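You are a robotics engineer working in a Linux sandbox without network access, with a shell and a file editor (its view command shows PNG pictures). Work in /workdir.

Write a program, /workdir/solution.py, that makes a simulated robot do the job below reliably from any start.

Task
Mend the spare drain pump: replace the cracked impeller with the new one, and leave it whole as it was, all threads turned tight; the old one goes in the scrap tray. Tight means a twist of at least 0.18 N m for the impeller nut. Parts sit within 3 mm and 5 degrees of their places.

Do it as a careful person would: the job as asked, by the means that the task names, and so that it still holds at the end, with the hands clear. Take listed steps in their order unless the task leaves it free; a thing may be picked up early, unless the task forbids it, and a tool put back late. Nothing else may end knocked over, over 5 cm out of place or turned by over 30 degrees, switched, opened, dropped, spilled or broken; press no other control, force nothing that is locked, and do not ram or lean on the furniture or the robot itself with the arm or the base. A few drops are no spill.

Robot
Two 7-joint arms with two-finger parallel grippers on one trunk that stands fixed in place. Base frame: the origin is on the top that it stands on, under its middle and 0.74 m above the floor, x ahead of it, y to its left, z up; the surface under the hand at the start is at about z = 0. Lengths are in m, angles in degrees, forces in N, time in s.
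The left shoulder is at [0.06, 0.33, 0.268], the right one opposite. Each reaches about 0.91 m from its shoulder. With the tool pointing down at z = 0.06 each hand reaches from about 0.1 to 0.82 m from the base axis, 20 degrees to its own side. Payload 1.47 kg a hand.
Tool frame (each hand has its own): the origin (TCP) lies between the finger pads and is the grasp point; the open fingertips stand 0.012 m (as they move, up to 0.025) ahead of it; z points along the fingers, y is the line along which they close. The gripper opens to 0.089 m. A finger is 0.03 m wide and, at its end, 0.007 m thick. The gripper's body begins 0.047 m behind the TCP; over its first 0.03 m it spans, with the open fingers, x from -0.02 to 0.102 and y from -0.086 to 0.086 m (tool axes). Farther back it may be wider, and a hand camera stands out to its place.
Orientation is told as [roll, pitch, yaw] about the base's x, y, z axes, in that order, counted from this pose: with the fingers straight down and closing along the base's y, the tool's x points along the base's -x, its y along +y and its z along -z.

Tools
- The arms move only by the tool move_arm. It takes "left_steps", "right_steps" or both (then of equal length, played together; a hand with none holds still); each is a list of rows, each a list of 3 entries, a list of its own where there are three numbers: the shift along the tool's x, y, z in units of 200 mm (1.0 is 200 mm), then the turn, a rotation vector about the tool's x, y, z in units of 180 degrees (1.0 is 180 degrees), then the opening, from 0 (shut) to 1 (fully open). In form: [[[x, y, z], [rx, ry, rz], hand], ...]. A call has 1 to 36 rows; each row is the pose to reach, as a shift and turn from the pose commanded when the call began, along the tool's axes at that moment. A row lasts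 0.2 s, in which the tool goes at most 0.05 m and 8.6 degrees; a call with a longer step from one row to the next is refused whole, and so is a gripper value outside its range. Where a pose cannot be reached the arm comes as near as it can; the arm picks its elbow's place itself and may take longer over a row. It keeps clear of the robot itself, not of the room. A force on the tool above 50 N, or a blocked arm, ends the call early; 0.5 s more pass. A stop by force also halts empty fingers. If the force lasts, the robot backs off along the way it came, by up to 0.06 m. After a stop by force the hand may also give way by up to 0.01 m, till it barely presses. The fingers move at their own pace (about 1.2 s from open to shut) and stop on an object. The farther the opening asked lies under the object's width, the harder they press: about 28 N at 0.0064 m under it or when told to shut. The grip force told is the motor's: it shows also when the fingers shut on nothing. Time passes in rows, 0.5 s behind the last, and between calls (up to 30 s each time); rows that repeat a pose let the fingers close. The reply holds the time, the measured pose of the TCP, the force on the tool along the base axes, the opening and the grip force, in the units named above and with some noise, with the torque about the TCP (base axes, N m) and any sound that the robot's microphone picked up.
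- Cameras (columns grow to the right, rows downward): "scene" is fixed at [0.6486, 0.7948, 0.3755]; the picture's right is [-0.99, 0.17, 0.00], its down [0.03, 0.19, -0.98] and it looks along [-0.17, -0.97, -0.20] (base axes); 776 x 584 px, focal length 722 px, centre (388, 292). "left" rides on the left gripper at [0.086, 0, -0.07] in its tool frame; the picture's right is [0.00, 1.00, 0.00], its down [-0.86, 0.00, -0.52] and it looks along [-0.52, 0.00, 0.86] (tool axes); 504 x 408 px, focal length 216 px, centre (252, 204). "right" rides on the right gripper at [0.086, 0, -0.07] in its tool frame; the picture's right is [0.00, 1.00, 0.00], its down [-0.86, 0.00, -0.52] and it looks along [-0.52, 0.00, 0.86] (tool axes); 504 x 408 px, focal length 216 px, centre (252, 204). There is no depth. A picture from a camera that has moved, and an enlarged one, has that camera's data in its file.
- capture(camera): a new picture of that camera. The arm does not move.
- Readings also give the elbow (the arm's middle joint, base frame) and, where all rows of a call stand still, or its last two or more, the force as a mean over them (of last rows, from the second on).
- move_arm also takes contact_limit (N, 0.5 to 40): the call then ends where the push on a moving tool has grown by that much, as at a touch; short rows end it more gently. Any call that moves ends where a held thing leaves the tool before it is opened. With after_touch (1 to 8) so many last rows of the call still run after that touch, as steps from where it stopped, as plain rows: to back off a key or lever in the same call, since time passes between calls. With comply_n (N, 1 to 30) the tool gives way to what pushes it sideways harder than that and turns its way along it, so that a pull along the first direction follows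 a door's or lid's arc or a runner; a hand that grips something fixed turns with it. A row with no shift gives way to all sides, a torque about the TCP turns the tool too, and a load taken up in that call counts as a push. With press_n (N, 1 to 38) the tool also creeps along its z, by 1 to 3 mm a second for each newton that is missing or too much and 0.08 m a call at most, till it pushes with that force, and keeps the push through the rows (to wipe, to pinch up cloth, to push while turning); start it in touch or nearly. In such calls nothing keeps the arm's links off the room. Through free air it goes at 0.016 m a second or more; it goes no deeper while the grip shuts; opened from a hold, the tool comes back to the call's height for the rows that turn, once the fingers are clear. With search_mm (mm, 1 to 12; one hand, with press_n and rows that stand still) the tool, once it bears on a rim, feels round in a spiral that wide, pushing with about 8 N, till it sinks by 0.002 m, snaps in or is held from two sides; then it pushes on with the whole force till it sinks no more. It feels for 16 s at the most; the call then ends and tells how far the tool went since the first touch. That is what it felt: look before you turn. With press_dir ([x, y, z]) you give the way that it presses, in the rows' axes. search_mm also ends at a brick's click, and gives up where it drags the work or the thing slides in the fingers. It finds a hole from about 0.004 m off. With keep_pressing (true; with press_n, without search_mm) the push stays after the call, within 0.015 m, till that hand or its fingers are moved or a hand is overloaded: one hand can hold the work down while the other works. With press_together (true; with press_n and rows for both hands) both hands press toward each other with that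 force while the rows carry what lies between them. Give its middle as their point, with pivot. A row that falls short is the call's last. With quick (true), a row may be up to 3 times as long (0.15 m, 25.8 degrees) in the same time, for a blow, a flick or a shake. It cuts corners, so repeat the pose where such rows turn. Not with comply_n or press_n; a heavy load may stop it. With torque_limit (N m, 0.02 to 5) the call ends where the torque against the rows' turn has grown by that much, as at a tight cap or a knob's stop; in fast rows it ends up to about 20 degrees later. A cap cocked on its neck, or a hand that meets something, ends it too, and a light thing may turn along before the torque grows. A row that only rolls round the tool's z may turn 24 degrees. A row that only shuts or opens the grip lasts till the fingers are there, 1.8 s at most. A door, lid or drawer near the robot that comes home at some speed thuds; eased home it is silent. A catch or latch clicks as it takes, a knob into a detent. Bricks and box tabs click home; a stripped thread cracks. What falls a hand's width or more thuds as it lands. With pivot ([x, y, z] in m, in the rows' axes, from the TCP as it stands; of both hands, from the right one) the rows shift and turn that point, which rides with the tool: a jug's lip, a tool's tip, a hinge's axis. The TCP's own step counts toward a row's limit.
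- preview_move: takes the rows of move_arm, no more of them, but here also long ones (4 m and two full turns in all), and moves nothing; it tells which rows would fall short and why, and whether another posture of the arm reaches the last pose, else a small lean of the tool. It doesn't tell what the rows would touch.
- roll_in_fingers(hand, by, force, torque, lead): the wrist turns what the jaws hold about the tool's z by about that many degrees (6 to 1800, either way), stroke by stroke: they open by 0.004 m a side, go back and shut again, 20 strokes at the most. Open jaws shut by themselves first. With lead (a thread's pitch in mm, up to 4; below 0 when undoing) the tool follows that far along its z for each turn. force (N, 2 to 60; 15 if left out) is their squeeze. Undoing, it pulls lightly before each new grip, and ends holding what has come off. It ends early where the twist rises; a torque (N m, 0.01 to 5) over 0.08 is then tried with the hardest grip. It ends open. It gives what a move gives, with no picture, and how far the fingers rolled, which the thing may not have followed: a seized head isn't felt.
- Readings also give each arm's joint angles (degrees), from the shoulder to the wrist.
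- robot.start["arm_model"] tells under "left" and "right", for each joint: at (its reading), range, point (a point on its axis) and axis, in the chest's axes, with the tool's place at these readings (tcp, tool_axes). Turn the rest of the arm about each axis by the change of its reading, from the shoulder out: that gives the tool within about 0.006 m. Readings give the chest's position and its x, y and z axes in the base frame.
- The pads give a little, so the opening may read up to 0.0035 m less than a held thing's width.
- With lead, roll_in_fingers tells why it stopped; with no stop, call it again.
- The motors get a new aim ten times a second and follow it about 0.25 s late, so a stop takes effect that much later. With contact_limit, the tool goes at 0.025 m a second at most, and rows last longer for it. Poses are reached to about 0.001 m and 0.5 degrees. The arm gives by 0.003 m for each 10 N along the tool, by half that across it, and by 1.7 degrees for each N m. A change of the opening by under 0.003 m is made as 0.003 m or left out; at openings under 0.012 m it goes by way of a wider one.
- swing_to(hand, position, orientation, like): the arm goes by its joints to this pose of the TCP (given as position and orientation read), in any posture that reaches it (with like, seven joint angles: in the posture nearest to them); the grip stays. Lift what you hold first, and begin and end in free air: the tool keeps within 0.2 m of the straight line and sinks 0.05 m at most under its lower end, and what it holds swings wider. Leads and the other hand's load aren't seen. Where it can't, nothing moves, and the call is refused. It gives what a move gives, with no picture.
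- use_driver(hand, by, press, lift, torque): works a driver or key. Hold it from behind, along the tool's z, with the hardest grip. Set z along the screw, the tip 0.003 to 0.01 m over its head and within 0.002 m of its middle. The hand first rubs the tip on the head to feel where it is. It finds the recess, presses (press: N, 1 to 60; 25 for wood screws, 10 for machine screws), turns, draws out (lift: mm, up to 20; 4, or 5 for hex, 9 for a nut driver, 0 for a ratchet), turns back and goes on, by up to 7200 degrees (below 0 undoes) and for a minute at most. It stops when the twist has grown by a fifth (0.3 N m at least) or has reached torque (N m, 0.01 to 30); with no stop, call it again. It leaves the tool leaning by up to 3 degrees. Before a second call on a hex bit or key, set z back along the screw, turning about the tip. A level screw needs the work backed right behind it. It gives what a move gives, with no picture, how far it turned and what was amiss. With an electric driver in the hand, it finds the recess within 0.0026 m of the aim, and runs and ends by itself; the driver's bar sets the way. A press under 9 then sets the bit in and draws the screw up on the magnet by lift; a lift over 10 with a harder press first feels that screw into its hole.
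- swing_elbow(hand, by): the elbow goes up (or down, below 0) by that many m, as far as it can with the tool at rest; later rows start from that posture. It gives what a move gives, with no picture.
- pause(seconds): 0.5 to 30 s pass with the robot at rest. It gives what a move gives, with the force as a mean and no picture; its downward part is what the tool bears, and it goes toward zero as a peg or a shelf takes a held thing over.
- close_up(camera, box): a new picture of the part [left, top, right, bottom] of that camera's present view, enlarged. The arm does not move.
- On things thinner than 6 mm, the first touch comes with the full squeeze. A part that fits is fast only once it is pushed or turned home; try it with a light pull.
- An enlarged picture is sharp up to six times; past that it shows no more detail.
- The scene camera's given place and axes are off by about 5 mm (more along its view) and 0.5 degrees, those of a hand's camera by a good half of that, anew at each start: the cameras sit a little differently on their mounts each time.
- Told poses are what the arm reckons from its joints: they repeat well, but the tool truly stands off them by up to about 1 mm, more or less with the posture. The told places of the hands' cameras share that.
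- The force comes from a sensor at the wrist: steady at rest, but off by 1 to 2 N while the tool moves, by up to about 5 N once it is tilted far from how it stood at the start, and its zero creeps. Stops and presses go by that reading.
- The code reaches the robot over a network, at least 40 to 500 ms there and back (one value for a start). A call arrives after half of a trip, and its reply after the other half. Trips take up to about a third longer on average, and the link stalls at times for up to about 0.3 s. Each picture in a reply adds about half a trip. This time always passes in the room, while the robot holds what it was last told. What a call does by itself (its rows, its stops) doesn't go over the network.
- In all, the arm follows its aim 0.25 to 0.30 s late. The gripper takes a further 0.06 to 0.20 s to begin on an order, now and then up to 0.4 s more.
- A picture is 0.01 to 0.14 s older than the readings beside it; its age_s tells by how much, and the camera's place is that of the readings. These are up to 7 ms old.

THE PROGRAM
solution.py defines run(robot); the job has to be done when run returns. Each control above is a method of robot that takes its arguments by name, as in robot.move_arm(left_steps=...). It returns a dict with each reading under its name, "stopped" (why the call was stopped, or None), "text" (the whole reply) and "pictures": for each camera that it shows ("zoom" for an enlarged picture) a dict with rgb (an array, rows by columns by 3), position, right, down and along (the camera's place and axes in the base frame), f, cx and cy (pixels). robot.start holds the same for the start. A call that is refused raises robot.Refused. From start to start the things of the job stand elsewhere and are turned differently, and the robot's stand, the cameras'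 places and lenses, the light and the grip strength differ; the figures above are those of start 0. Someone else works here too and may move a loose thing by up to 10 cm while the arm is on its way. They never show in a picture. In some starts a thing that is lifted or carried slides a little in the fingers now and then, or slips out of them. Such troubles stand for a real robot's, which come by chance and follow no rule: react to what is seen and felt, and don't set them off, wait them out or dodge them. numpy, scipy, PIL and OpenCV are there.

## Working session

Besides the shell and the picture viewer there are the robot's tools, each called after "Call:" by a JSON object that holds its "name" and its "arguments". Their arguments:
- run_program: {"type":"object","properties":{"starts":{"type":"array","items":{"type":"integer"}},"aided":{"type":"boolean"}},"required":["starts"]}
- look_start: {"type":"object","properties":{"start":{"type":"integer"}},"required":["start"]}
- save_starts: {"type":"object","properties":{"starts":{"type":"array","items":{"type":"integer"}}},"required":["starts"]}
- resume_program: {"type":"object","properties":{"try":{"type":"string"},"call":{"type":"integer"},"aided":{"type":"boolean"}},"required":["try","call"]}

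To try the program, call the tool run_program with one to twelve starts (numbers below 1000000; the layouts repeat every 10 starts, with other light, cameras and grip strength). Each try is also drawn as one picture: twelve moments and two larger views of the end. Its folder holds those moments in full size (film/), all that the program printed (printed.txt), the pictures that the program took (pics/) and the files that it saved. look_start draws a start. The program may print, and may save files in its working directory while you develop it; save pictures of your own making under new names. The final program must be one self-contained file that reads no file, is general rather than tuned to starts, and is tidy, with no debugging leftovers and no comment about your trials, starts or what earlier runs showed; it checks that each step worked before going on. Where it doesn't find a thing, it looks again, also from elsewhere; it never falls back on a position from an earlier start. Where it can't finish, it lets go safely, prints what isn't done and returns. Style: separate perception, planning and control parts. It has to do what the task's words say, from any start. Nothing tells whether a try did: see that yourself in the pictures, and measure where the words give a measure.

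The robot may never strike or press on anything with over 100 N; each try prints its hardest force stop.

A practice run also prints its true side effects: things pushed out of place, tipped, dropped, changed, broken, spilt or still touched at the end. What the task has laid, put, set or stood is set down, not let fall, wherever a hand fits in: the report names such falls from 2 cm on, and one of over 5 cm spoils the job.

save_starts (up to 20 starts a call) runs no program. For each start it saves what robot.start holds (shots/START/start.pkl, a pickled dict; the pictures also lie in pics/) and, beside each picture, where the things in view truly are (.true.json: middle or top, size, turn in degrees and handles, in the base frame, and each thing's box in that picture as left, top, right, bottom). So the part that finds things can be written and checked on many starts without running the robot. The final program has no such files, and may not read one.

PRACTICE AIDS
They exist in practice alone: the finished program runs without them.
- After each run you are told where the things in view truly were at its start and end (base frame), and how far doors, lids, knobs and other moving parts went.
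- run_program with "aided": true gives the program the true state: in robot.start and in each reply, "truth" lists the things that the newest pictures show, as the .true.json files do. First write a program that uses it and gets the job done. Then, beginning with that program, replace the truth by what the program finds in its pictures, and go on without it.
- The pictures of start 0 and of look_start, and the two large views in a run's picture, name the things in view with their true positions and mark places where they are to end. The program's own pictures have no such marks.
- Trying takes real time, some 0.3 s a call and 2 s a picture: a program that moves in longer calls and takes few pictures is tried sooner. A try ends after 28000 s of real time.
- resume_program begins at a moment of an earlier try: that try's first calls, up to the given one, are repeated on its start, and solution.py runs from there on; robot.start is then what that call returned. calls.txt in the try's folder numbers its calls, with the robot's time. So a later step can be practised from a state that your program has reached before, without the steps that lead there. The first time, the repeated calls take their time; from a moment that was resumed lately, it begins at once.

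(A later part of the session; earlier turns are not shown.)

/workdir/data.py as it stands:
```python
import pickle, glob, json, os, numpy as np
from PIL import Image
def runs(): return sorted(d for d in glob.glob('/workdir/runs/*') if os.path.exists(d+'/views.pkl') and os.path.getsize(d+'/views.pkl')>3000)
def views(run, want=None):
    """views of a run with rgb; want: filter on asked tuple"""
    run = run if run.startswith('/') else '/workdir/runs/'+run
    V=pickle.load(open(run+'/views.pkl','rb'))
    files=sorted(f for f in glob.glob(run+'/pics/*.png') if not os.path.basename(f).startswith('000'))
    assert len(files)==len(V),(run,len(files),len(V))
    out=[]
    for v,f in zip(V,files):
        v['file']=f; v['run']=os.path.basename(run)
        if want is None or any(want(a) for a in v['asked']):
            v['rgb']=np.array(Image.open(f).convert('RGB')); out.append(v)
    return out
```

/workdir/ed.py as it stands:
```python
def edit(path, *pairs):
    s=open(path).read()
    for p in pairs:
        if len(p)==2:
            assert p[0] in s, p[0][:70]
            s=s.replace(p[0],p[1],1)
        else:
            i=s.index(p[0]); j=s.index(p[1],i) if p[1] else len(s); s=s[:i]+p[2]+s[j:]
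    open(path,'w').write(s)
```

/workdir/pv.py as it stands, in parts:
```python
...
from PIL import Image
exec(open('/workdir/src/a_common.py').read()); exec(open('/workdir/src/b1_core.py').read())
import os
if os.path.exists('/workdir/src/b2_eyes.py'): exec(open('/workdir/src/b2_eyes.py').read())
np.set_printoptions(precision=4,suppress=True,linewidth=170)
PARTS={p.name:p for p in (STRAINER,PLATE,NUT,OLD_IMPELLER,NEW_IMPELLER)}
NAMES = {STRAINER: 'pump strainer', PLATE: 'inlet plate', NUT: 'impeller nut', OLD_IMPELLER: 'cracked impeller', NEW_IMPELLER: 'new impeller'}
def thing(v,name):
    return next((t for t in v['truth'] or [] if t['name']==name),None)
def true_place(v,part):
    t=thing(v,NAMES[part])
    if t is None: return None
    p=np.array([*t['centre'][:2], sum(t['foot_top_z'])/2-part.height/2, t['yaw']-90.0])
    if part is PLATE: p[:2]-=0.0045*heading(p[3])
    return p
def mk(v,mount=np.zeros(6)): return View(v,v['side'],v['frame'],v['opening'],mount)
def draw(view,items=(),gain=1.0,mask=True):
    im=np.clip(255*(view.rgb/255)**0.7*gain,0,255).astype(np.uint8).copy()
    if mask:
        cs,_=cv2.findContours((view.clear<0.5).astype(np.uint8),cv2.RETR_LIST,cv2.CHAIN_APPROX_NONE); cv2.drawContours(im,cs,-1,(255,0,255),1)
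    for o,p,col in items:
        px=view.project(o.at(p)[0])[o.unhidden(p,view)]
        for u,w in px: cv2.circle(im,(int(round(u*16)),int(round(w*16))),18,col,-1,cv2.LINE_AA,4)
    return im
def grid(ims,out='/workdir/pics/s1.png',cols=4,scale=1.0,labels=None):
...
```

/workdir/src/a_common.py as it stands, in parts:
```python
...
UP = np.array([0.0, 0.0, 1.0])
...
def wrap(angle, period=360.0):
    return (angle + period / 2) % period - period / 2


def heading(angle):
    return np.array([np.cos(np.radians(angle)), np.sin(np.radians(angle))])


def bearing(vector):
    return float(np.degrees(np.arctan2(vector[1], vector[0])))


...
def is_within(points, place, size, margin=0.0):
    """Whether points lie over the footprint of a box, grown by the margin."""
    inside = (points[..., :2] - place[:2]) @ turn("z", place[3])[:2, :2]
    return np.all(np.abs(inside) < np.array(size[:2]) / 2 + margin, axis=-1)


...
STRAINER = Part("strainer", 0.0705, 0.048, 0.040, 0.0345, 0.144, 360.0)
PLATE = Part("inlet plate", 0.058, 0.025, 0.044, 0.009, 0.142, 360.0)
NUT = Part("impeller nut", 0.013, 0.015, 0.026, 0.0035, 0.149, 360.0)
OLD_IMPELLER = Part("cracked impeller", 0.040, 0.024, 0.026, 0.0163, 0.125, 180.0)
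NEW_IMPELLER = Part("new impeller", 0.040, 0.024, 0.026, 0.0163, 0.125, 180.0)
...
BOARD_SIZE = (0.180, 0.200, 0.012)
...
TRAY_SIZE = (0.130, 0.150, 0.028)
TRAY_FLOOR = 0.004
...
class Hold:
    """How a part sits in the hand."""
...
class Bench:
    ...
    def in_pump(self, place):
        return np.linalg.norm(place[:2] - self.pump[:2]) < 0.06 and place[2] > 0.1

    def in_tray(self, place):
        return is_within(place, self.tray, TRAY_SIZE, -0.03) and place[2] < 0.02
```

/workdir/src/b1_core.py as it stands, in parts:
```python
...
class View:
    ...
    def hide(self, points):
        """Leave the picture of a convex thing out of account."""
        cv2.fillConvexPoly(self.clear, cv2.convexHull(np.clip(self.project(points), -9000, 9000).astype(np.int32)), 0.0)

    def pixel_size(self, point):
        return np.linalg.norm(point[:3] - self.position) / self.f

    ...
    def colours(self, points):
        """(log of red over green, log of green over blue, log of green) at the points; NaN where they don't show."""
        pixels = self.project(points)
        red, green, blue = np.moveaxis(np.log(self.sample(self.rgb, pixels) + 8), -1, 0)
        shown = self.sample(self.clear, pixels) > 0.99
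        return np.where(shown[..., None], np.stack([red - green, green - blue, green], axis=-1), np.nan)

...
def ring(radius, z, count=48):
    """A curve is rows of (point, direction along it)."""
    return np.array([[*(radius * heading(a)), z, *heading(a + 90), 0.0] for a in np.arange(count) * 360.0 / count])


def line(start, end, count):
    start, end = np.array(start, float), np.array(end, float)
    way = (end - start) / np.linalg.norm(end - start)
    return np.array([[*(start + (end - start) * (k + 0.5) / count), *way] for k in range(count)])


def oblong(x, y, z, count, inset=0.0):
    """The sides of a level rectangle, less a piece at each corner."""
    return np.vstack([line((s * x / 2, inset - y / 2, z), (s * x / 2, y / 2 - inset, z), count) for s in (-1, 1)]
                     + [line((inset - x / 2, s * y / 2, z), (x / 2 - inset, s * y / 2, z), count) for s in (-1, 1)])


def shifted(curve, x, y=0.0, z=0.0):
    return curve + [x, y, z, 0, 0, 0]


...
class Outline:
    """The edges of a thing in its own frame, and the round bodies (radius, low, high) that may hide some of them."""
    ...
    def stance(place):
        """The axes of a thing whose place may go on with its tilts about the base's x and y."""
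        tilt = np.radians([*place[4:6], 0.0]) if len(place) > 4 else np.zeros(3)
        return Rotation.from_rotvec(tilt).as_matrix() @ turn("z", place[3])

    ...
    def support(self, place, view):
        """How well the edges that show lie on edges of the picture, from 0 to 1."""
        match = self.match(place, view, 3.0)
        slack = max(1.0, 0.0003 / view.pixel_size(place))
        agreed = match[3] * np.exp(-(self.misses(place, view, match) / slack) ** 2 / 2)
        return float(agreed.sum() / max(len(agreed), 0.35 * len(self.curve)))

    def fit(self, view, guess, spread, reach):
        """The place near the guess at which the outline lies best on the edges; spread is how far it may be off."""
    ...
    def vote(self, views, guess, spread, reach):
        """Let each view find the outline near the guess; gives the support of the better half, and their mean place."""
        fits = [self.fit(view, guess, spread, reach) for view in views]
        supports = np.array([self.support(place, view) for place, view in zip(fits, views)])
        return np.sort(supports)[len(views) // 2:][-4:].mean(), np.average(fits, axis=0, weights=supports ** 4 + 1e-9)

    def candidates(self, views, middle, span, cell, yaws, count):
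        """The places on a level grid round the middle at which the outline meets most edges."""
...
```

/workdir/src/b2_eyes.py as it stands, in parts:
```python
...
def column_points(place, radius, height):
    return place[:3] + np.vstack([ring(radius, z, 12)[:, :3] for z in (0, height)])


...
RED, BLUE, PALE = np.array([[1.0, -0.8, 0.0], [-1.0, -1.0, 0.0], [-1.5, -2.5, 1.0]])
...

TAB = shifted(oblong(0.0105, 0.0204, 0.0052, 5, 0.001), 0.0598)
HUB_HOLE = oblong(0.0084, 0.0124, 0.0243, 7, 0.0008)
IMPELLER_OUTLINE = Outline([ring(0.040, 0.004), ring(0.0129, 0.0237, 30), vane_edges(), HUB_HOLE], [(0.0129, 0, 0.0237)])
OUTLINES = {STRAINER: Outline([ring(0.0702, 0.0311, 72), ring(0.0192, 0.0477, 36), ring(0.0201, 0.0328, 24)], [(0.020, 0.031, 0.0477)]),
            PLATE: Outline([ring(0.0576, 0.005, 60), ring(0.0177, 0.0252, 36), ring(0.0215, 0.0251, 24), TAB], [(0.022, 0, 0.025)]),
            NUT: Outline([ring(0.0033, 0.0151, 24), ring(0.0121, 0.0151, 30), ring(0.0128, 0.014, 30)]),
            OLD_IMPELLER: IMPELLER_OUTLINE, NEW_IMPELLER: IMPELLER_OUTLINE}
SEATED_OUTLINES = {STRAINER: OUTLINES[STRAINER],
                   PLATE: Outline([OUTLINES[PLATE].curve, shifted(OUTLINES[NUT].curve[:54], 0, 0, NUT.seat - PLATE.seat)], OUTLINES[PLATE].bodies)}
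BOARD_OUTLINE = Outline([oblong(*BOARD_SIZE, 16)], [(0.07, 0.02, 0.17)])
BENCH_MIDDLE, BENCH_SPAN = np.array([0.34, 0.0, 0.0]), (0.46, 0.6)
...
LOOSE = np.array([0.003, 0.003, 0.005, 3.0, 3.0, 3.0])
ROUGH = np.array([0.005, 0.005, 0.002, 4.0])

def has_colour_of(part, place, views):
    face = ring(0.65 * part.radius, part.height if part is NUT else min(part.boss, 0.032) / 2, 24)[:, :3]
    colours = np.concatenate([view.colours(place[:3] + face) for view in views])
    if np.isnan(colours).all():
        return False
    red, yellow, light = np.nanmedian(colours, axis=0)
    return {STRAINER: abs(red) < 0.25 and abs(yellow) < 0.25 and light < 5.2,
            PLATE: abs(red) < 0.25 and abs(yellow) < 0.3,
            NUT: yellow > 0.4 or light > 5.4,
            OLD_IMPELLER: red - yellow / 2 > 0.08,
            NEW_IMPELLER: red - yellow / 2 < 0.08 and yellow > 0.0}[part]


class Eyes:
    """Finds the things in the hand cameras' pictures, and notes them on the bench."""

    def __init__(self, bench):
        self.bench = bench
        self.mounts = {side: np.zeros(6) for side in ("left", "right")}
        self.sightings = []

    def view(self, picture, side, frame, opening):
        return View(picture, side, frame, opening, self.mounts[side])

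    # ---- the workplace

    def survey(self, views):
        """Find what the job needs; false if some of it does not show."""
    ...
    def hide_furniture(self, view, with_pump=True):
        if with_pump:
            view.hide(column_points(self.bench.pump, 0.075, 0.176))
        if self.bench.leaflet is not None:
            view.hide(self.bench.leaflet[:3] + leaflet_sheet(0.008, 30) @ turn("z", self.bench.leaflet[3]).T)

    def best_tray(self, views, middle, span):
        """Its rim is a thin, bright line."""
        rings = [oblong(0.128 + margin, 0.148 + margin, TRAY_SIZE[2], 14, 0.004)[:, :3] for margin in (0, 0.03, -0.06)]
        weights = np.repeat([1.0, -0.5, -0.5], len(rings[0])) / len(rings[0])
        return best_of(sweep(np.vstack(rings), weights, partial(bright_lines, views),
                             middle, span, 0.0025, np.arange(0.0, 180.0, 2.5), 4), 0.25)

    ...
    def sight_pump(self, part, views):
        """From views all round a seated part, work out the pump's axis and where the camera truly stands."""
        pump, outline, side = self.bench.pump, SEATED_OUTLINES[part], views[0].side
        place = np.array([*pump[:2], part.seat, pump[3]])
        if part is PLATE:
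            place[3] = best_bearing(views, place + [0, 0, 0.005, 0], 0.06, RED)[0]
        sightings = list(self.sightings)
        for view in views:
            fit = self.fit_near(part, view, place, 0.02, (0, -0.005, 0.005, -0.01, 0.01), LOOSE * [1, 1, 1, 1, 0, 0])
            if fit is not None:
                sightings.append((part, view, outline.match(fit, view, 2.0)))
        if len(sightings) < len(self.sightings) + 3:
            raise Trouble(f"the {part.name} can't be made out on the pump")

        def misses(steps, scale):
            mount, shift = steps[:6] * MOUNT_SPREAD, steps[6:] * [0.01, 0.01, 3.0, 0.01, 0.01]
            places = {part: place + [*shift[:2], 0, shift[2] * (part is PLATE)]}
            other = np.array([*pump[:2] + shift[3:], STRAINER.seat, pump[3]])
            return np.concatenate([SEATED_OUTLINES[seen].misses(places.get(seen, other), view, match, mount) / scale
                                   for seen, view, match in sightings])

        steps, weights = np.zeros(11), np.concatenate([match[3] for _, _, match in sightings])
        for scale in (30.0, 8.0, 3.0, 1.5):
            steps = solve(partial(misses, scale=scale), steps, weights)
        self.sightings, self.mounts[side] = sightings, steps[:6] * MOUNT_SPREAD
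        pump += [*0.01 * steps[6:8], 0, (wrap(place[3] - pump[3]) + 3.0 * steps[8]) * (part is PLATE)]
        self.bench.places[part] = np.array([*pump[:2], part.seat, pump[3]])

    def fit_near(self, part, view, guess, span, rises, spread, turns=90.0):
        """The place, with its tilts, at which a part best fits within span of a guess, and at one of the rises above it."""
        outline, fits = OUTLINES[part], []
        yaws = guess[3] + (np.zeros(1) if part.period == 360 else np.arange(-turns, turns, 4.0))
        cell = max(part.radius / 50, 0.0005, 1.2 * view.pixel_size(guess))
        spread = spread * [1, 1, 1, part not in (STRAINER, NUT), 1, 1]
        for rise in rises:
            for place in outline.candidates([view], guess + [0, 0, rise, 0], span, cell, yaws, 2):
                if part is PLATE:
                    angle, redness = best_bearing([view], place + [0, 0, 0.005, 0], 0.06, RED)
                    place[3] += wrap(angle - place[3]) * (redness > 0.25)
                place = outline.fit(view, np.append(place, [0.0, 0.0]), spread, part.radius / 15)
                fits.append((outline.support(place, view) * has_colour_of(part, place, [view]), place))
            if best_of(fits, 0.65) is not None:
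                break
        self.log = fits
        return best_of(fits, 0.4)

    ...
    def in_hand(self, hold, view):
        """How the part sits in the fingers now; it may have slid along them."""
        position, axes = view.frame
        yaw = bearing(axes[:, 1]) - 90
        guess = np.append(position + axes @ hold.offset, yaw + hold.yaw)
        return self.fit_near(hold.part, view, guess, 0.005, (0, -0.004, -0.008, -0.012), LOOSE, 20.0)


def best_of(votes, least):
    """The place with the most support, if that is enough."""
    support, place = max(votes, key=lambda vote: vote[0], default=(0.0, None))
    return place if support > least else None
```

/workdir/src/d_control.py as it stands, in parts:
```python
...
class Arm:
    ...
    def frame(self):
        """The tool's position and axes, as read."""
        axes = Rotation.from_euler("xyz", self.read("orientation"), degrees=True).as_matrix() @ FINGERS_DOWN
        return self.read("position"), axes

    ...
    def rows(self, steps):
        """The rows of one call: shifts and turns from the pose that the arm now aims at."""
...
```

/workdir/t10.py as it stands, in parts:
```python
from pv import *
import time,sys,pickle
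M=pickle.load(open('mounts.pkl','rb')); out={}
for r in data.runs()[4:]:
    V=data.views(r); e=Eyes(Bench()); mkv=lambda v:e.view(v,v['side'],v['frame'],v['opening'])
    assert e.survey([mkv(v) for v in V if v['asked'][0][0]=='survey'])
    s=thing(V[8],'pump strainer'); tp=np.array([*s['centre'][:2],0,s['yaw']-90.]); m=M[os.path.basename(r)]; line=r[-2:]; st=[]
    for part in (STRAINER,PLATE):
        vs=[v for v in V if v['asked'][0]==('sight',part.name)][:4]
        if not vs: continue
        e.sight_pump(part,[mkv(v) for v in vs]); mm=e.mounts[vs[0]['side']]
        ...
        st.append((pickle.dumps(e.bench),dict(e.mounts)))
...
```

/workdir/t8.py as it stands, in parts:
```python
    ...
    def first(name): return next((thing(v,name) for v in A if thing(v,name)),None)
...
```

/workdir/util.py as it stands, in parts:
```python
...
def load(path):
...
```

View /workdir/pics/s1.png

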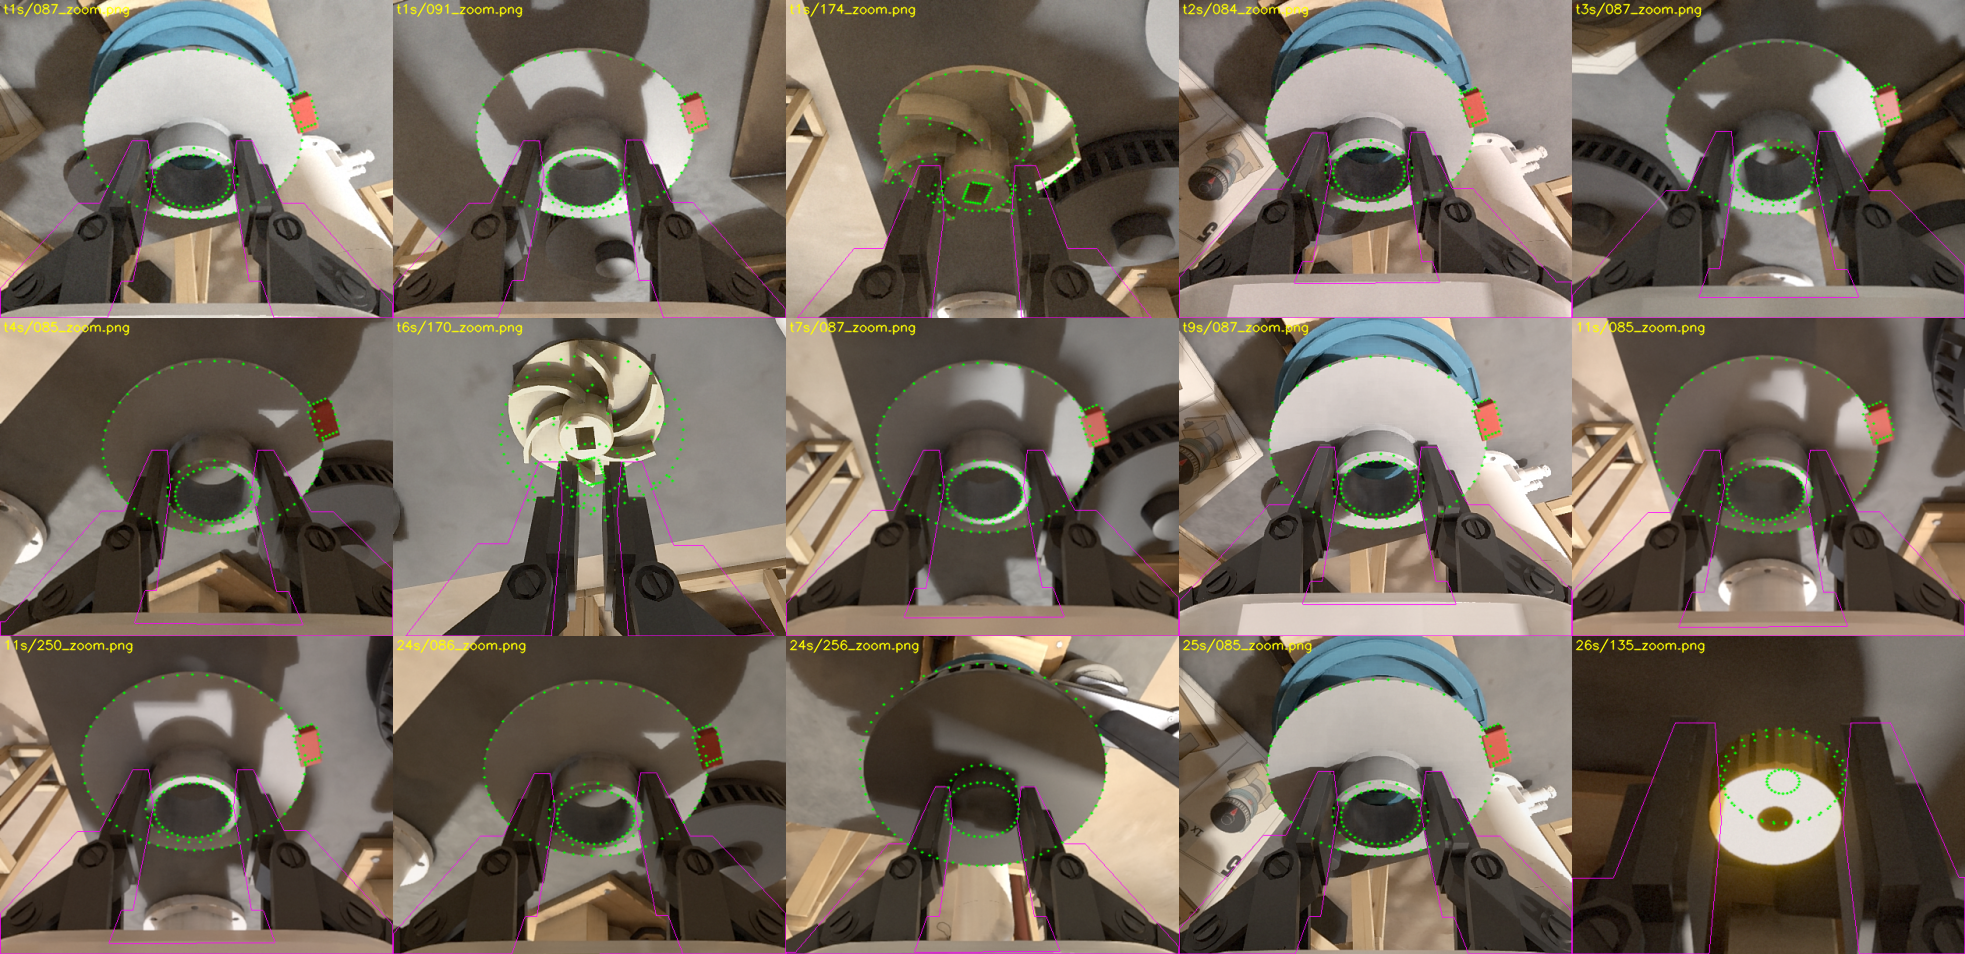

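```bash
cd /workdir && cat > t13.py <<'E'
from pv import *
import pickle
ST=pickle.load(open('states.pkl','rb')); M=pickle.load(open('mounts.pkl','rb')); out={}
for r in data.runs()[4:]:
    name=os.path.basename(r); V=data.views(r,lambda a:a[0] in('measure','in_hand','locate')); b,mounts=ST[name][-1]
    for v in V:
        a=v['asked'][0]; part=PARTS[a[1]]; view=mk(v,mounts[v['side']]); tp=true_place(v,part)
        if tp is None or thing(v,NAMES[part])['tilt']>20: continue
        tp[:3]+=M[name][6:]
        if part is NUT:
            top=np.nanmedian(view.colours(tp[:3]+ring(0.008,0.015,24)[:,:3]),axis=0)
            w=heading(bearing(view.position-tp[:3])); side=np.nanmedian(view.colours(np.array([[*(tp[:2]+0.013*heading(bearing(w)+d)),tp[2]+z] for d in(-30,-15,0,15,30) for z in (0.004,0.007,0.01)])),axis=0)
            out.setdefault('nut top',[]).append(top); out.setdefault('nut side',[]).append(side)
        if part.period==180:
            top=np.nanmedian(view.colours(tp[:3]+ring(0.009,0.024,24)[:,:3]),axis=0)
            out.setdefault(part.name+' hub',[]).append(top)
            out.setdefault(part.name+' face',[]).append(np.nanmedian(view.colours(tp[:3]+ring(0.026,0.008,24)[:,:3]),axis=0))
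        if part in(PLATE,STRAINER): out.setdefault(part.name,[]).append(np.nanmedian(view.colours(tp[:3]+ring(0.65*part.radius,0.005 if part is PLATE else 0.031,24)[:,:3]),axis=0))
import matplotlib; matplotlib.use('Agg')
pickle.dump(out,open('cols.pkl','wb'))
E
python3 t13.py 2>&1 | tail -3; cat > t14.py <<'E'
import pickle,numpy as np,cv2
from PIL import Image
o=pickle.load(open('cols.pkl','rb')); im=np.full((600,1200,3),255,np.uint8)
cols=[(255,0,0),(0,160,0),(0,0,255),(200,0,200),(0,180,180),(255,140,0),(0,0,0),(130,130,130)]
for k,(n,R) in enumerate(o.items()):
    R=np.array(R); R=R[np.isfinite(R).all(1)]; print(n,len(R),np.percentile(R,[0,5,50,95,100],axis=0).round(2).T.tolist())
    cv2.putText(im,n,(5,15+15*k),0,0.5,cols[k],1)
    for r,y,l in R:
        cv2.circle(im,(int(150+r*700),int(550-y*400)),2,cols[k],-1); cv2.circle(im,(int(620+(l-3)*200),int(550-y*400)),2,cols[k],-1)
for y in (0,0.25,0.5,0.75,1): cv2.line(im,(0,int(550-y*400)),(1200,int(550-y*400)),(200,200,200))
for r in (0,0.2,0.4): cv2.line(im,(int(150+r*700),0),(int(150+r*700),600),(200,200,200))
for l in (3,4,5): cv2.line(im,(int(620+(l-3)*200),0),(int(620+(l-3)*200),600),(200,200,200))
Image.fromarray(im).save('pics/s2.png')
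E
ls cols.pkl || (sed -i '/matplotlib/d' t13.py; python3 t13.py 2>&1 | tail -3); python3 t14.py
```

```text
    import matplotlib; matplotlib.use('Agg')
    ^^^^^^^^^^^^^^^^^
ModuleNotFoundError: No module named 'matplotlib'
  top=np.nanmedian(view.colours(tp[:3]+ring(0.009,0.024,24)[:,:3]),axis=0)
/workdir/t13.py:17: RuntimeWarning: All-NaN slice encountered
  out.setdefault(part.name+' face',[]).append(np.nanmedian(view.colours(tp[:3]+ring(0.026,0.008,24)[:,:3]),axis=0))
strainer 128 [[-0.06, -0.0, 0.06, 0.11, 0.2], [-0.04, -0.0, 0.04, 0.11, 0.22], [3.38, 3.95, 4.43, 4.72, 4.85]]
inlet plate 126 [[-0.03, 0.01, 0.05, 0.18, 0.2], [-0.02, -0.01, 0.05, 0.17, 0.23], [3.73, 3.92, 5.1, 5.34, 5.56]]
nut top 143 [[-0.0, 0.0, 0.37, 0.52, 0.53], [-0.02, 0.01, 0.9, 1.28, 1.41], [3.83, 4.09, 4.63, 5.57, 5.57]]
nut side 143 [[0.12, 0.2, 0.32, 0.54, 0.58], [0.31, 0.58, 0.8, 0.94, 1.1], [3.06, 3.44, 4.09, 4.89, 5.06]]
cracked impeller hub 80 [[0.21, 0.25, 0.34, 0.47, 0.5], [0.22, 0.26, 0.38, 0.46, 0.52], [2.75, 2.97, 4.58, 4.99, 5.05]]
cracked impeller face 80 [[0.22, 0.28, 0.34, 0.48, 0.52], [0.25, 0.29, 0.37, 0.45, 0.49], [3.01, 3.25, 3.7, 4.73, 4.77]]
new impeller hub 121 [[-0.02, 0.0, 0.09, 0.27, 0.3], [0.0, 0.05, 0.23, 0.42, 0.45], [3.3, 3.76, 5.36, 5.57, 5.57]]
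new impeller face 121 [[0.05, 0.09, 0.16, 0.28, 0.31], [0.18, 0.21, 0.33, 0.47, 0.55], [3.74, 3.88, 4.72, 5.35, 5.49]]ls: cannot access 'cols.pkl': No such file or directory
```

```bash
cd /workdir && cat > e1.py <<'E'
from ed import edit
edit('src/b2_eyes.py',
('TAB = shifted(', 'HUB_HOLE', 'TAB = shifted(oblong(0.0105, 0.0204, 0.0052, 5, 0.001), 0.0598)\n'),
('ring(0.0215, 0.0251, 24), TAB]', 'ring(0.0215, 0.0251, 24)]'),
('Outline([OUTLINES[PLATE].curve, shifted', 'Outline([OUTLINES[PLATE].curve, TAB, shifted'),
('def has_colour_of', 'class Eyes', '''def has_colour_of(part, place, views):
    inside = place[:3] + ring(0.65 * part.radius, part.boss / 2, 24)[:, :3]
    colours = np.concatenate([view.colours(inside) for view in views])
    if np.isnan(colours).all():
        return False
    red, yellow, light = np.nanmedian(colours, axis=0)
    return {STRAINER: abs(red) < 0.27 and abs(yellow) < 0.27 and light < 5.2,
            PLATE: abs(red) < 0.27 and abs(yellow) < 0.3,
            NUT: np.nanpercentile(colours[:, 1], 80) > 0.52 or (light > 5.3 and yellow < 0.15),
            OLD_IMPELLER: red - yellow / 2 > 0.08,
            NEW_IMPELLER: red - yellow / 2 < 0.08 and yellow > 0.0}[part]


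def tab_bearing(place, view):
    """The way that the inlet plate's red tab points, if all of it shows."""
    angles = np.arange(0.0, 360.0, 0.5)
    redness = view.colours(place[:3] + ring(0.0612, 0.0026, len(angles))[:, :3] @ Outline.stance(place).T) @ RED
    middle = angles[uniform_filter1d(np.nan_to_num(redness), 38, mode="wrap").argmax()]
    offsets = wrap(angles - middle)
    near = np.abs(offsets) < 20
    tab = offsets[near & (redness > max(0.2, 0.5 * np.nanmedian(np.append(redness[np.abs(offsets) < 6], 0))))]
    if len(tab) < 30 or len(tab) > 64 or np.isnan(redness[(offsets > tab.min() - 2) & (offsets < tab.max() + 2)]).any():
        return None
    return place[3] + wrap(middle + tab.mean())


'''),
('    def fit_near', 'def best_of', '''    def fit_near(self, part, view, guess, span, rises, turns=90.0):
        """The place, with its tilts, at which a part best fits within span of a guess, and at one of the rises above it."""
        outline, fits = OUTLINES[part], []
        yaws = guess[3] + (np.zeros(1) if part.period == 360 else np.arange(-turns, turns, 4.0))
        cell = max(part.radius / 50, 0.0005, 1.2 * view.pixel_size(guess))
        for rise in rises:
            for place in outline.candidates([view], guess + [0, 0, rise, 0], span, cell, yaws, 2):
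                place = outline.fit(view, np.append(place, [0.0, 0.0]), LOOSE, part.radius / 15)
                fits.append((outline.support(place, view) * has_colour_of(part, place, [view]), place))
            if best_of(fits, 0.65) is not None:
                break
        self.log = fits
        return best_of(fits, 0.36)

    def measure(self, part, view, guess):
        """From a close-up, the exact place of a part that lies near a guess. A leaning part is told by where its boss is."""
        place = self.fit_near(part, view, guess, 0.018, (0, 0.006, -0.006, 0.012, 0.018, 0.025))
        if place is None:
            return None
        sight, level = place[:3] - view.position, self.bench.level_under(part, place)
        if abs(place[2] - level) < 0.023 * np.linalg.norm(sight) and np.hypot(*place[4:]) < 4.0:
            place = np.append(place[:3] + sight * (level - place[2]) / sight[2], place[3])
            place = OUTLINES[part].fit(view, place, ROUGH * [1, 1, 0, 1], 0.001)
        place[3] = self.facing(part, place, view)
        return np.append(place[:3] + (Outline.stance(place) @ UP - UP) * part.boss, place[3])

    def in_hand(self, hold, view):
        """How the part sits in the fingers now; it may have slid along them, and swung between them."""
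        position, axes = view.frame
        part, yaw = hold.part, bearing(axes[:, 1]) - 90
        place = self.fit_near(part, view, np.append(position + axes @ hold.offset, yaw + hold.yaw),
                              0.006, (0, -0.004, -0.008, -0.012), 20.0)
        if place is None:
            return None
        upward = axes.T @ Outline.stance(place) @ UP
        lean = np.degrees(np.arctan2(upward[0], -upward[2]))
        if abs(lean - hold.lean) < 3.0:
            lean, place = hold.lean, OUTLINES[part].fit(view, place[:4], LOOSE[:4], 0.001)
        offset = axes.T @ (place[:3] - position) * [1, 0, 1]
        if abs(offset[0] - hold.offset[0]) < 0.002:
            offset[0] = (offset[0] + hold.offset[0]) / 2
        return Hold(part, offset, self.facing(part, place, view) - yaw, lean)

    @staticmethod
    def facing(part, place, view):
        angle = tab_bearing(place, view) if part is PLATE else None
        return place[3] if angle is None else angle


'''),
('fit = self.fit_near(part, view, place, 0.02, (0, -0.005, 0.005, -0.01, 0.01), LOOSE * [1, 1, 1, 1, 0, 0])\n            if fit is not None:\n',
 'fit = self.fit_near(part, view, place, 0.02, (0, -0.005, 0.005, -0.01, 0.01))\n            if fit is not None:\n                fit = outline.fit(view, np.append(fit[:3], self.facing(part, fit, view)), LOOSE[:4], 0.002)\n'),
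('np.arange(0.0, 180.0, 2.5), 4), 0.25)','np.arange(0.0, 180.0, 2.5), 1), 0.25)'),
)
edit('src/a_common.py',('    def in_tray(self, place):','''    def level_under(self, part, place):
        """The height at which a part would stand there."""
        if self.in_pump(place):
            return part.seat
        if is_within(place, self.pump, BOARD_SIZE):
            return BOARD_SIZE[2]
        return TRAY_FLOOR if is_within(place, self.tray, TRAY_SIZE) else 0.0

    def in_tray(self, place):'''))
E
python3 e1.py && cat > t12.py <<'E'
from pv import *
import time,sys,pickle
ST=pickle.load(open('states.pkl','rb')); M=pickle.load(open('mounts.pkl','rb')); rows={}; bad=[]
for r in data.runs()[4:]:
    name=os.path.basename(r)
    if name not in ST: continue
    V=data.views(r,lambda a:a[0] in sys.argv[1:]); b,mounts=ST[name][-1]; e=Eyes(pickle.loads(b)); e.mounts=mounts
    for v in V:
        a=v['asked'][0]; part=PARTS[a[1]]; view=e.view(v,v['side'],v['frame'],v['opening']); tp=true_place(v,part); t0=time.time(); lean=0
        if a[0]=='measure': p=e.measure(part,view,a[2].copy())
        else:
            p=h=e.in_hand(Hold(part,*a[2:]),view)
            if h: p=np.append(view.frame[0]+view.frame[1]@h.offset,h.yaw+bearing(view.frame[1][:,1])-90); lean=h.lean-a[4]
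        s=max([f[0] for f in e.log]+[0])
        if tp is not None and thing(v,NAMES[part])['tilt']>90: tp=None
        if p is None or tp is None:
            print(name[-2:],v['file'][-14:],a[:2],'truth',tp,'found',p,round(s,2))
            if tp is not None: bad.append((view,part,max(e.log,key=lambda f:f[0])[1] if e.log else tp,name[-2:]+v['file'][-14:]))
            continue
        d=view.frame[1].T@(p[:3]-tp[:3]-M[name][6:]) if a[0]=='in_hand' else p[:3]-tp[:3]-M[name][6:]
        row=[*d*1000,wrap(p[3]-tp[3],part.period) if part in(PLATE,NEW_IMPELLER) else 0,lean,s,time.time()-t0]
        rows.setdefault((a[0],part.name,'low' if tp[2]<0.1 else 'high'),[]).append(row)
        if np.abs(row[:3]).max()>2.5 or abs(row[3])>2.5 or abs(row[4])>3 or s<0.5: bad.append((view,part,p,name[-2:]+v['file'][-14:])); print(name[-2:],v['file'][-14:],a[:2],np.round(row,1))
for k,R in sorted(rows.items()): R=np.array(R); print(*k,len(R),'mean',R.mean(0).round(2),'sd',R[:,:5].std(0).round(2),'min s',R[:,5].min().round(2))
if bad: grid([draw(v,[(OUTLINES[pt],p,(0,255,0))]) for v,pt,p,_ in bad[:15]],out=f'pics/s_{sys.argv[1]}.png',cols=5,scale=0.78,labels=[b[3] for b in bad[:15]])
E
export OMP_NUM_THREADS=1; (timeout 560 python3 t10.py > o10.txt 2>&1 &  timeout 560 python3 t12.py in_hand > o12.txt 2>&1; wait); cat o10.txt | cut -c1-150; cat o12.txt
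```

```text
t0 | ax [0.1 0. ] 0.2 dm [ 0.1 -0.5 -1.2]
t1 | ax [-0.2  0.2] 0.6 dm [-0.4  0.9 -1. ] | ax [-0.1 -0.2] 0.4 dm [-0.6  0.5 -1. ]
t2 | ax [-0.   0.2] -0.5 dm [ 0.8  0.8 -1.5] | ax [0.  0.2] 0.4 dm [ 0.5  0.9 -2. ]
t3 | ax [-0.1  0.1] 0.1 dm [-0.3  1.2 -0.9] | ax [-0.1 -0.1] 0.2 dm [-0.4  0.8 -1. ]
t4 | ax [-0.  0.] 1.4 dm [-0.6 -0.3 -0.6] | ax [ 0. -0.] 0.5 dm [-0.4 -0.2 -1. ]
t5 | ax [ 0.1 -0. ] 0.5 dm [ 0.1  1.1 -0.5] | ax [-0.1 -0. ] 0.1 dm [ 0.1  0.7 -0. ]
t6 | ax [-0.1 -0. ] 0.4 dm [-0.8  0.8 -1.9] | ax [ 0.  -0.1] -0.1 dm [-0.4  0.3 -1.5]
t7 | ax [-0. -0.] 0.2 dm [-0.2  0.8 -2. ] | ax [0.1 0. ] -0.2 dm [-0.2  0.5 -1.8]
t8 | ax [-0.  -0.1] 0.7 dm [ 0.2 -0.1  0.2] | ax [0.1 0. ] 0.2 dm [ 0.3 -0.2 -0.1]
t9 | ax [-0.1  0. ] -0.4 dm [-0.1  0.2 -0.7] | ax [-0.  -0.1] 0.0 dm [-0.2 -0.  -1.2]
10 | ax [ 0.  -0.3] -0.1 dm [ 0.3  0.3 -1.3] | ax [0.1 0. ] -0.2 dm [ 0.1 -0.2 -1.3]
11 | ax [-0.1  0.1] 0.0 dm [-0.2  0.6 -0.7] | ax [0. 0.] 0.0 dm [-0.1  0.2 -0.9]
22 | ax [0.1 0. ] 0.6 dm [ 0.3  0.6 -0.5] | ax [ 0. -0.] 0.0 dm [-0.  -0.1 -0.1]
24 | ax [ 0. -0.] 0.7 dm [ 0.5  0.9 -0.1] | ax [ 0. -0.] 0.2 dm [ 0.1  0.6 -0.2]
25 | ax [0.  0.1] 0.8 dm [-0.6  0.9 -0.6] | ax [0.1 0. ] 0.2 dm [-0.5  0.3 -0.2]
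26 | ax [-0.2  0.1] 0.1 dm [-0.4 -0.2 -1. ] | ax [-0.  0.] -0.3 dm [-0.5 -0.5 -0.9]
27 | ax [-0.2  0. ] 0.3 dm [ 0.1  0.5 -0.1] | ax [ 0.1 -0. ] -0.1 dm [0.  0.3 0.1]
28 | ax [ 0.1 -0.1] -0.4 dm [-0.   0.3  0. ] | ax [0.  0.1] 0.3 dm [ 0.1 -0.1 -0.6]
29 | ax [ 0. -0.] 0.2 dm [-0.1  1.5 -2.1] | ax [-0.  0.] 0.0 dm [-0.1  0.5 -1.7]
30 | ax [-0.1 -0.1] -0.0 dm [-0.  -0.8 -0.8] | ax [-0.  -0.1] -0.2 dm [-0.  -0.7 -0.4]
31 | ax [-0.1 -0. ] 0.9 dm [-0.9  0.8 -0.8] | ax [-0.1 -0. ] 0.1 dm [-0.8  0.7 -1.3]
32 | ax [ 0.1 -0. ] 0.4 dm [ 0.4  0.5 -1.3] | ax [0. 0.] 0.3 dm [ 0.4  0.3 -0.9]
33 | ax [0.  0.1] 1.0 dm [ 0.1  0.2 -0.2] | ax [-0. -0.] -0.1 dm [-0.1 -0.   0.1]
34 | ax [-0.1  0. ] 1.4 dm [0.3 0.9 0.7] | ax [-0.  0.] 0.2 dm [0.1 0.6 0.5]
t6 s/170_zoom.png ('in_hand', 'new impeller') truth [ 0.014 -0.177  0.    81.   ] found None 0.32
11 s/169_zoom.png ('in_hand', 'new impeller') [-0.3  0.1 -0.4  2.9  0.   0.6  0.2]
27 s/086_zoom.png ('in_hand', 'inlet plate') [  5.6   0.7 -27.4  -1.    0.    0.4   0.1]
in_hand cracked impeller high 22 mean [ 0.31 -0.11 -0.44  0.    0.    0.61  0.15] sd [0.42 0.37 0.35 0.   0.  ] min s 0.52
in_hand cracked impeller low 22 mean [ 0.67  0.01 -0.61  0.    0.    0.62  0.16] sd [0.37 0.37 0.28 0.   0.  ] min s 0.51
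in_hand impeller nut high 43 mean [ 0.04  0.09 -0.6   0.    0.    0.85  0.06] sd [0.38 0.41 0.46 0.   0.  ] min s 0.8
in_hand impeller nut low 42 mean [ 0.3  -0.07 -0.7   0.    0.    0.87  0.06] sd [0.5  0.56 0.5  0.   0.  ] min s 0.82
in_hand inlet plate high 37 mean [ 0.34  0.16 -1.28 -0.66  0.    0.72  0.07] sd [0.95 0.39 4.36 0.44 0.  ] min s 0.38
in_hand inlet plate low 36 mean [ 0.17 -0.01 -0.5  -0.56  0.    0.77  0.07] sd [0.59 0.55 0.46 0.46 0.  ] min s 0.67
in_hand new impeller high 22 mean [ 0.26 -0.09 -0.4   0.13  0.    0.66  0.12] sd [0.38 0.4  0.44 0.39 0.  ] min s 0.58
in_hand new impeller low 42 mean [ 0.45 -0.18 -0.65 -0.07  0.    0.67  0.11] sd [0.47 0.53 0.52 1.01 0.  ] min s 0.6
in_hand strainer high 37 mean [ 0.01 -0.05 -0.07  0.    0.    0.7   0.07] sd [0.53 0.48 0.39 0.   0.  ] min s 0.63
in_hand strainer low 35 mean [ 0.5  -0.25 -0.44  0.    0.    0.76  0.06] sd [0.46 0.42 0.33 0.   0.  ] min s 0.57
```

```bash
cd /workdir && cat > e1.py <<'E'
from ed import edit
edit('src/b2_eyes.py',
('''        place = self.fit_near(part, view, np.append(position + axes @ hold.offset, yaw + hold.yaw),
                              0.006, (0, -0.004, -0.008, -0.012), 20.0)
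        if place is None:
''','''        guess = np.append(position + axes @ hold.offset, yaw + hold.yaw)
        place = self.fit_near(part, view, guess, 0.006, (0, -0.004, -0.008, -0.012), 20.0)
        if place is None or np.linalg.norm(place[:3] - guess[:3]) > 0.016:
'''),
('    def measure(self','''    def suspects(self, part, view, last):
        """Where in a whole view a part may lie, the likeliest first."""
        outline, pump = OUTLINES[part], self.bench.pump
        cell = min(0.003, part.radius / 7)
        yaws = np.zeros(1) if part.period == 360 else np.arange(0.0, 60.0, 10.0)
        places = [] if last is None else [np.array([*last[:2], self.bench.level_under(part, last), last[3]])]
        for rise in (0.0, 0.012):
            places += outline.candidates([view], np.array([*pump[:2], part.seat + rise]), 0.05, cell, yaws, 1)
        self.hide_furniture(view)
        for other in self.bench.places:
            view.hide(column_points(self.bench.places[other], 0.8 * other.radius, other.height / 2))
        view.fields.clear()
        places += outline.candidates([view], BENCH_MIDDLE + UP * 0.003, BENCH_SPAN, cell, yaws, 12)
        view.clear[:] = 1.0
        votes = [outline.vote([view], place, ROUGH, 2 * cell) for place in places]
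        votes = [vote for vote in votes if vote[0] > 0.25 and has_colour_of(part, vote[1], [view])]
        return [place for _, place in sorted(votes, key=lambda vote: -vote[0])]

    def measure(self'''),
)
E
python3 e1.py; export OMP_NUM_THREADS=1;  timeout 560 python3 t12.py measure > o12.txt 2>&1; cat o12.txt; python3 - <<'E'
import data,collections
c=collections.Counter()
for r in data.runs()[4:]:
    import pickle
    for v in pickle.load(open(r+'/views.pkl','rb')):
        for a in v['asked']: c[a[0],a[1] if len(a)>1 else '']+=1
print(c)
E
```

```text
t0 s/053_zoom.png ('measure', 'strainer') truth None found None 0.15
11 s/263_zoom.png ('measure', 'strainer') truth None found [   0.3786    0.1612    0.0111 -180.001 ] 0.54
11 s/270_zoom.png ('measure', 'strainer') truth None found [   0.3787    0.1609    0.0111 -179.9984] 0.51
11 s/278_zoom.png ('measure', 'strainer') truth None found [   0.3787    0.161     0.011  -180.0007] 0.51
11 s/285_zoom.png ('measure', 'strainer') truth None found [   0.3832    0.1616    0.0183 -179.9798] 0.55
11 s/293_zoom.png ('measure', 'strainer') truth None found [   0.3788    0.1607    0.011  -180.0009] 0.52
27 s/093_zoom.png ('measure', 'inlet plate') [-0.4  0.2  0.1 -2.8  0.   0.9  0.1]
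28 s/242_zoom.png ('measure', 'inlet plate') [-0.   0.1 -0.1 -3.   0.   0.8  0.1]
29 s/263_zoom.png ('measure', 'inlet plate') [-0.2  0.3  0.1 -2.8  0.   0.8  0.1]
32 s/171_zoom.png ('measure', 'new impeller') truth [  -0.032   -0.221    0.    -224.   ] found None 0.06
measure cracked impeller high 22 mean [ 0.16 -0.32 -0.13  0.    0.    0.73  0.13] sd [0.16 0.17 0.21 0.   0.  ] min s 0.66
measure impeller nut high 36 mean [ 0.11  0.07 -0.14  0.    0.    0.88  0.06] sd [0.23 0.25 0.22 0.   0.  ] min s 0.79
measure impeller nut low 21 mean [-0.13  0.12 -0.13  0.    0.    0.93  0.06] sd [0.41 0.33 0.22 0.   0.  ] min s 0.84
measure inlet plate high 38 mean [-0.22  0.2  -0.14 -1.82  0.    0.82  0.07] sd [0.34 0.21 0.22 0.72 0.  ] min s 0.74
measure inlet plate low 14 mean [ 0.01 -0.18 -0.16 -0.26  0.    0.85  0.07] sd [0.43 0.49 0.24 0.52 0.  ] min s 0.78
measure new impeller high 22 mean [ 0.09 -0.1  -0.13 -0.06  0.    0.81  0.13] sd [0.37 0.4  0.21 0.29 0.  ] min s 0.77
measure new impeller low 34 mean [ 0.4   0.06 -0.12  0.1   0.    0.79  0.13] sd [0.49 0.6  0.21 0.42 0.  ] min s 0.68
measure strainer high 41 mean [ 0.15 -0.05 -0.13  0.    0.    0.78  0.07] sd [0.22 0.33 0.27 0.   0.  ] min s 0.66
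measure strainer low 14 mean [-0.16  0.05 -0.16  0.    0.    0.8   0.07] sd [0.44 0.35 0.24 0.   0.  ] min s 0.67
Counter({('survey', ''): 192, ('sight', 'strainer'): 96, ('sight', 'inlet plate'): 92, ('in_hand', 'impeller nut'): 85, ('in_hand', 'inlet plate'): 73, ('in_hand', 'strainer'): 72, ('in_hand', 'new impeller'): 65, ('measure', 'strainer'): 61, ('measure', 'impeller nut'): 57, ('measure', 'new impeller'): 57, ('measure', 'inlet plate'): 52, ('tray', ''): 46, ('in_hand', 'cracked impeller'): 44, ('measure', 'cracked impeller'): 22, ('locate', 'cracked impeller'): 14, ('locate', 'strainer'): 2, ('locate', 'inlet plate'): 1, ('locate', 'impeller nut'): 1})
```

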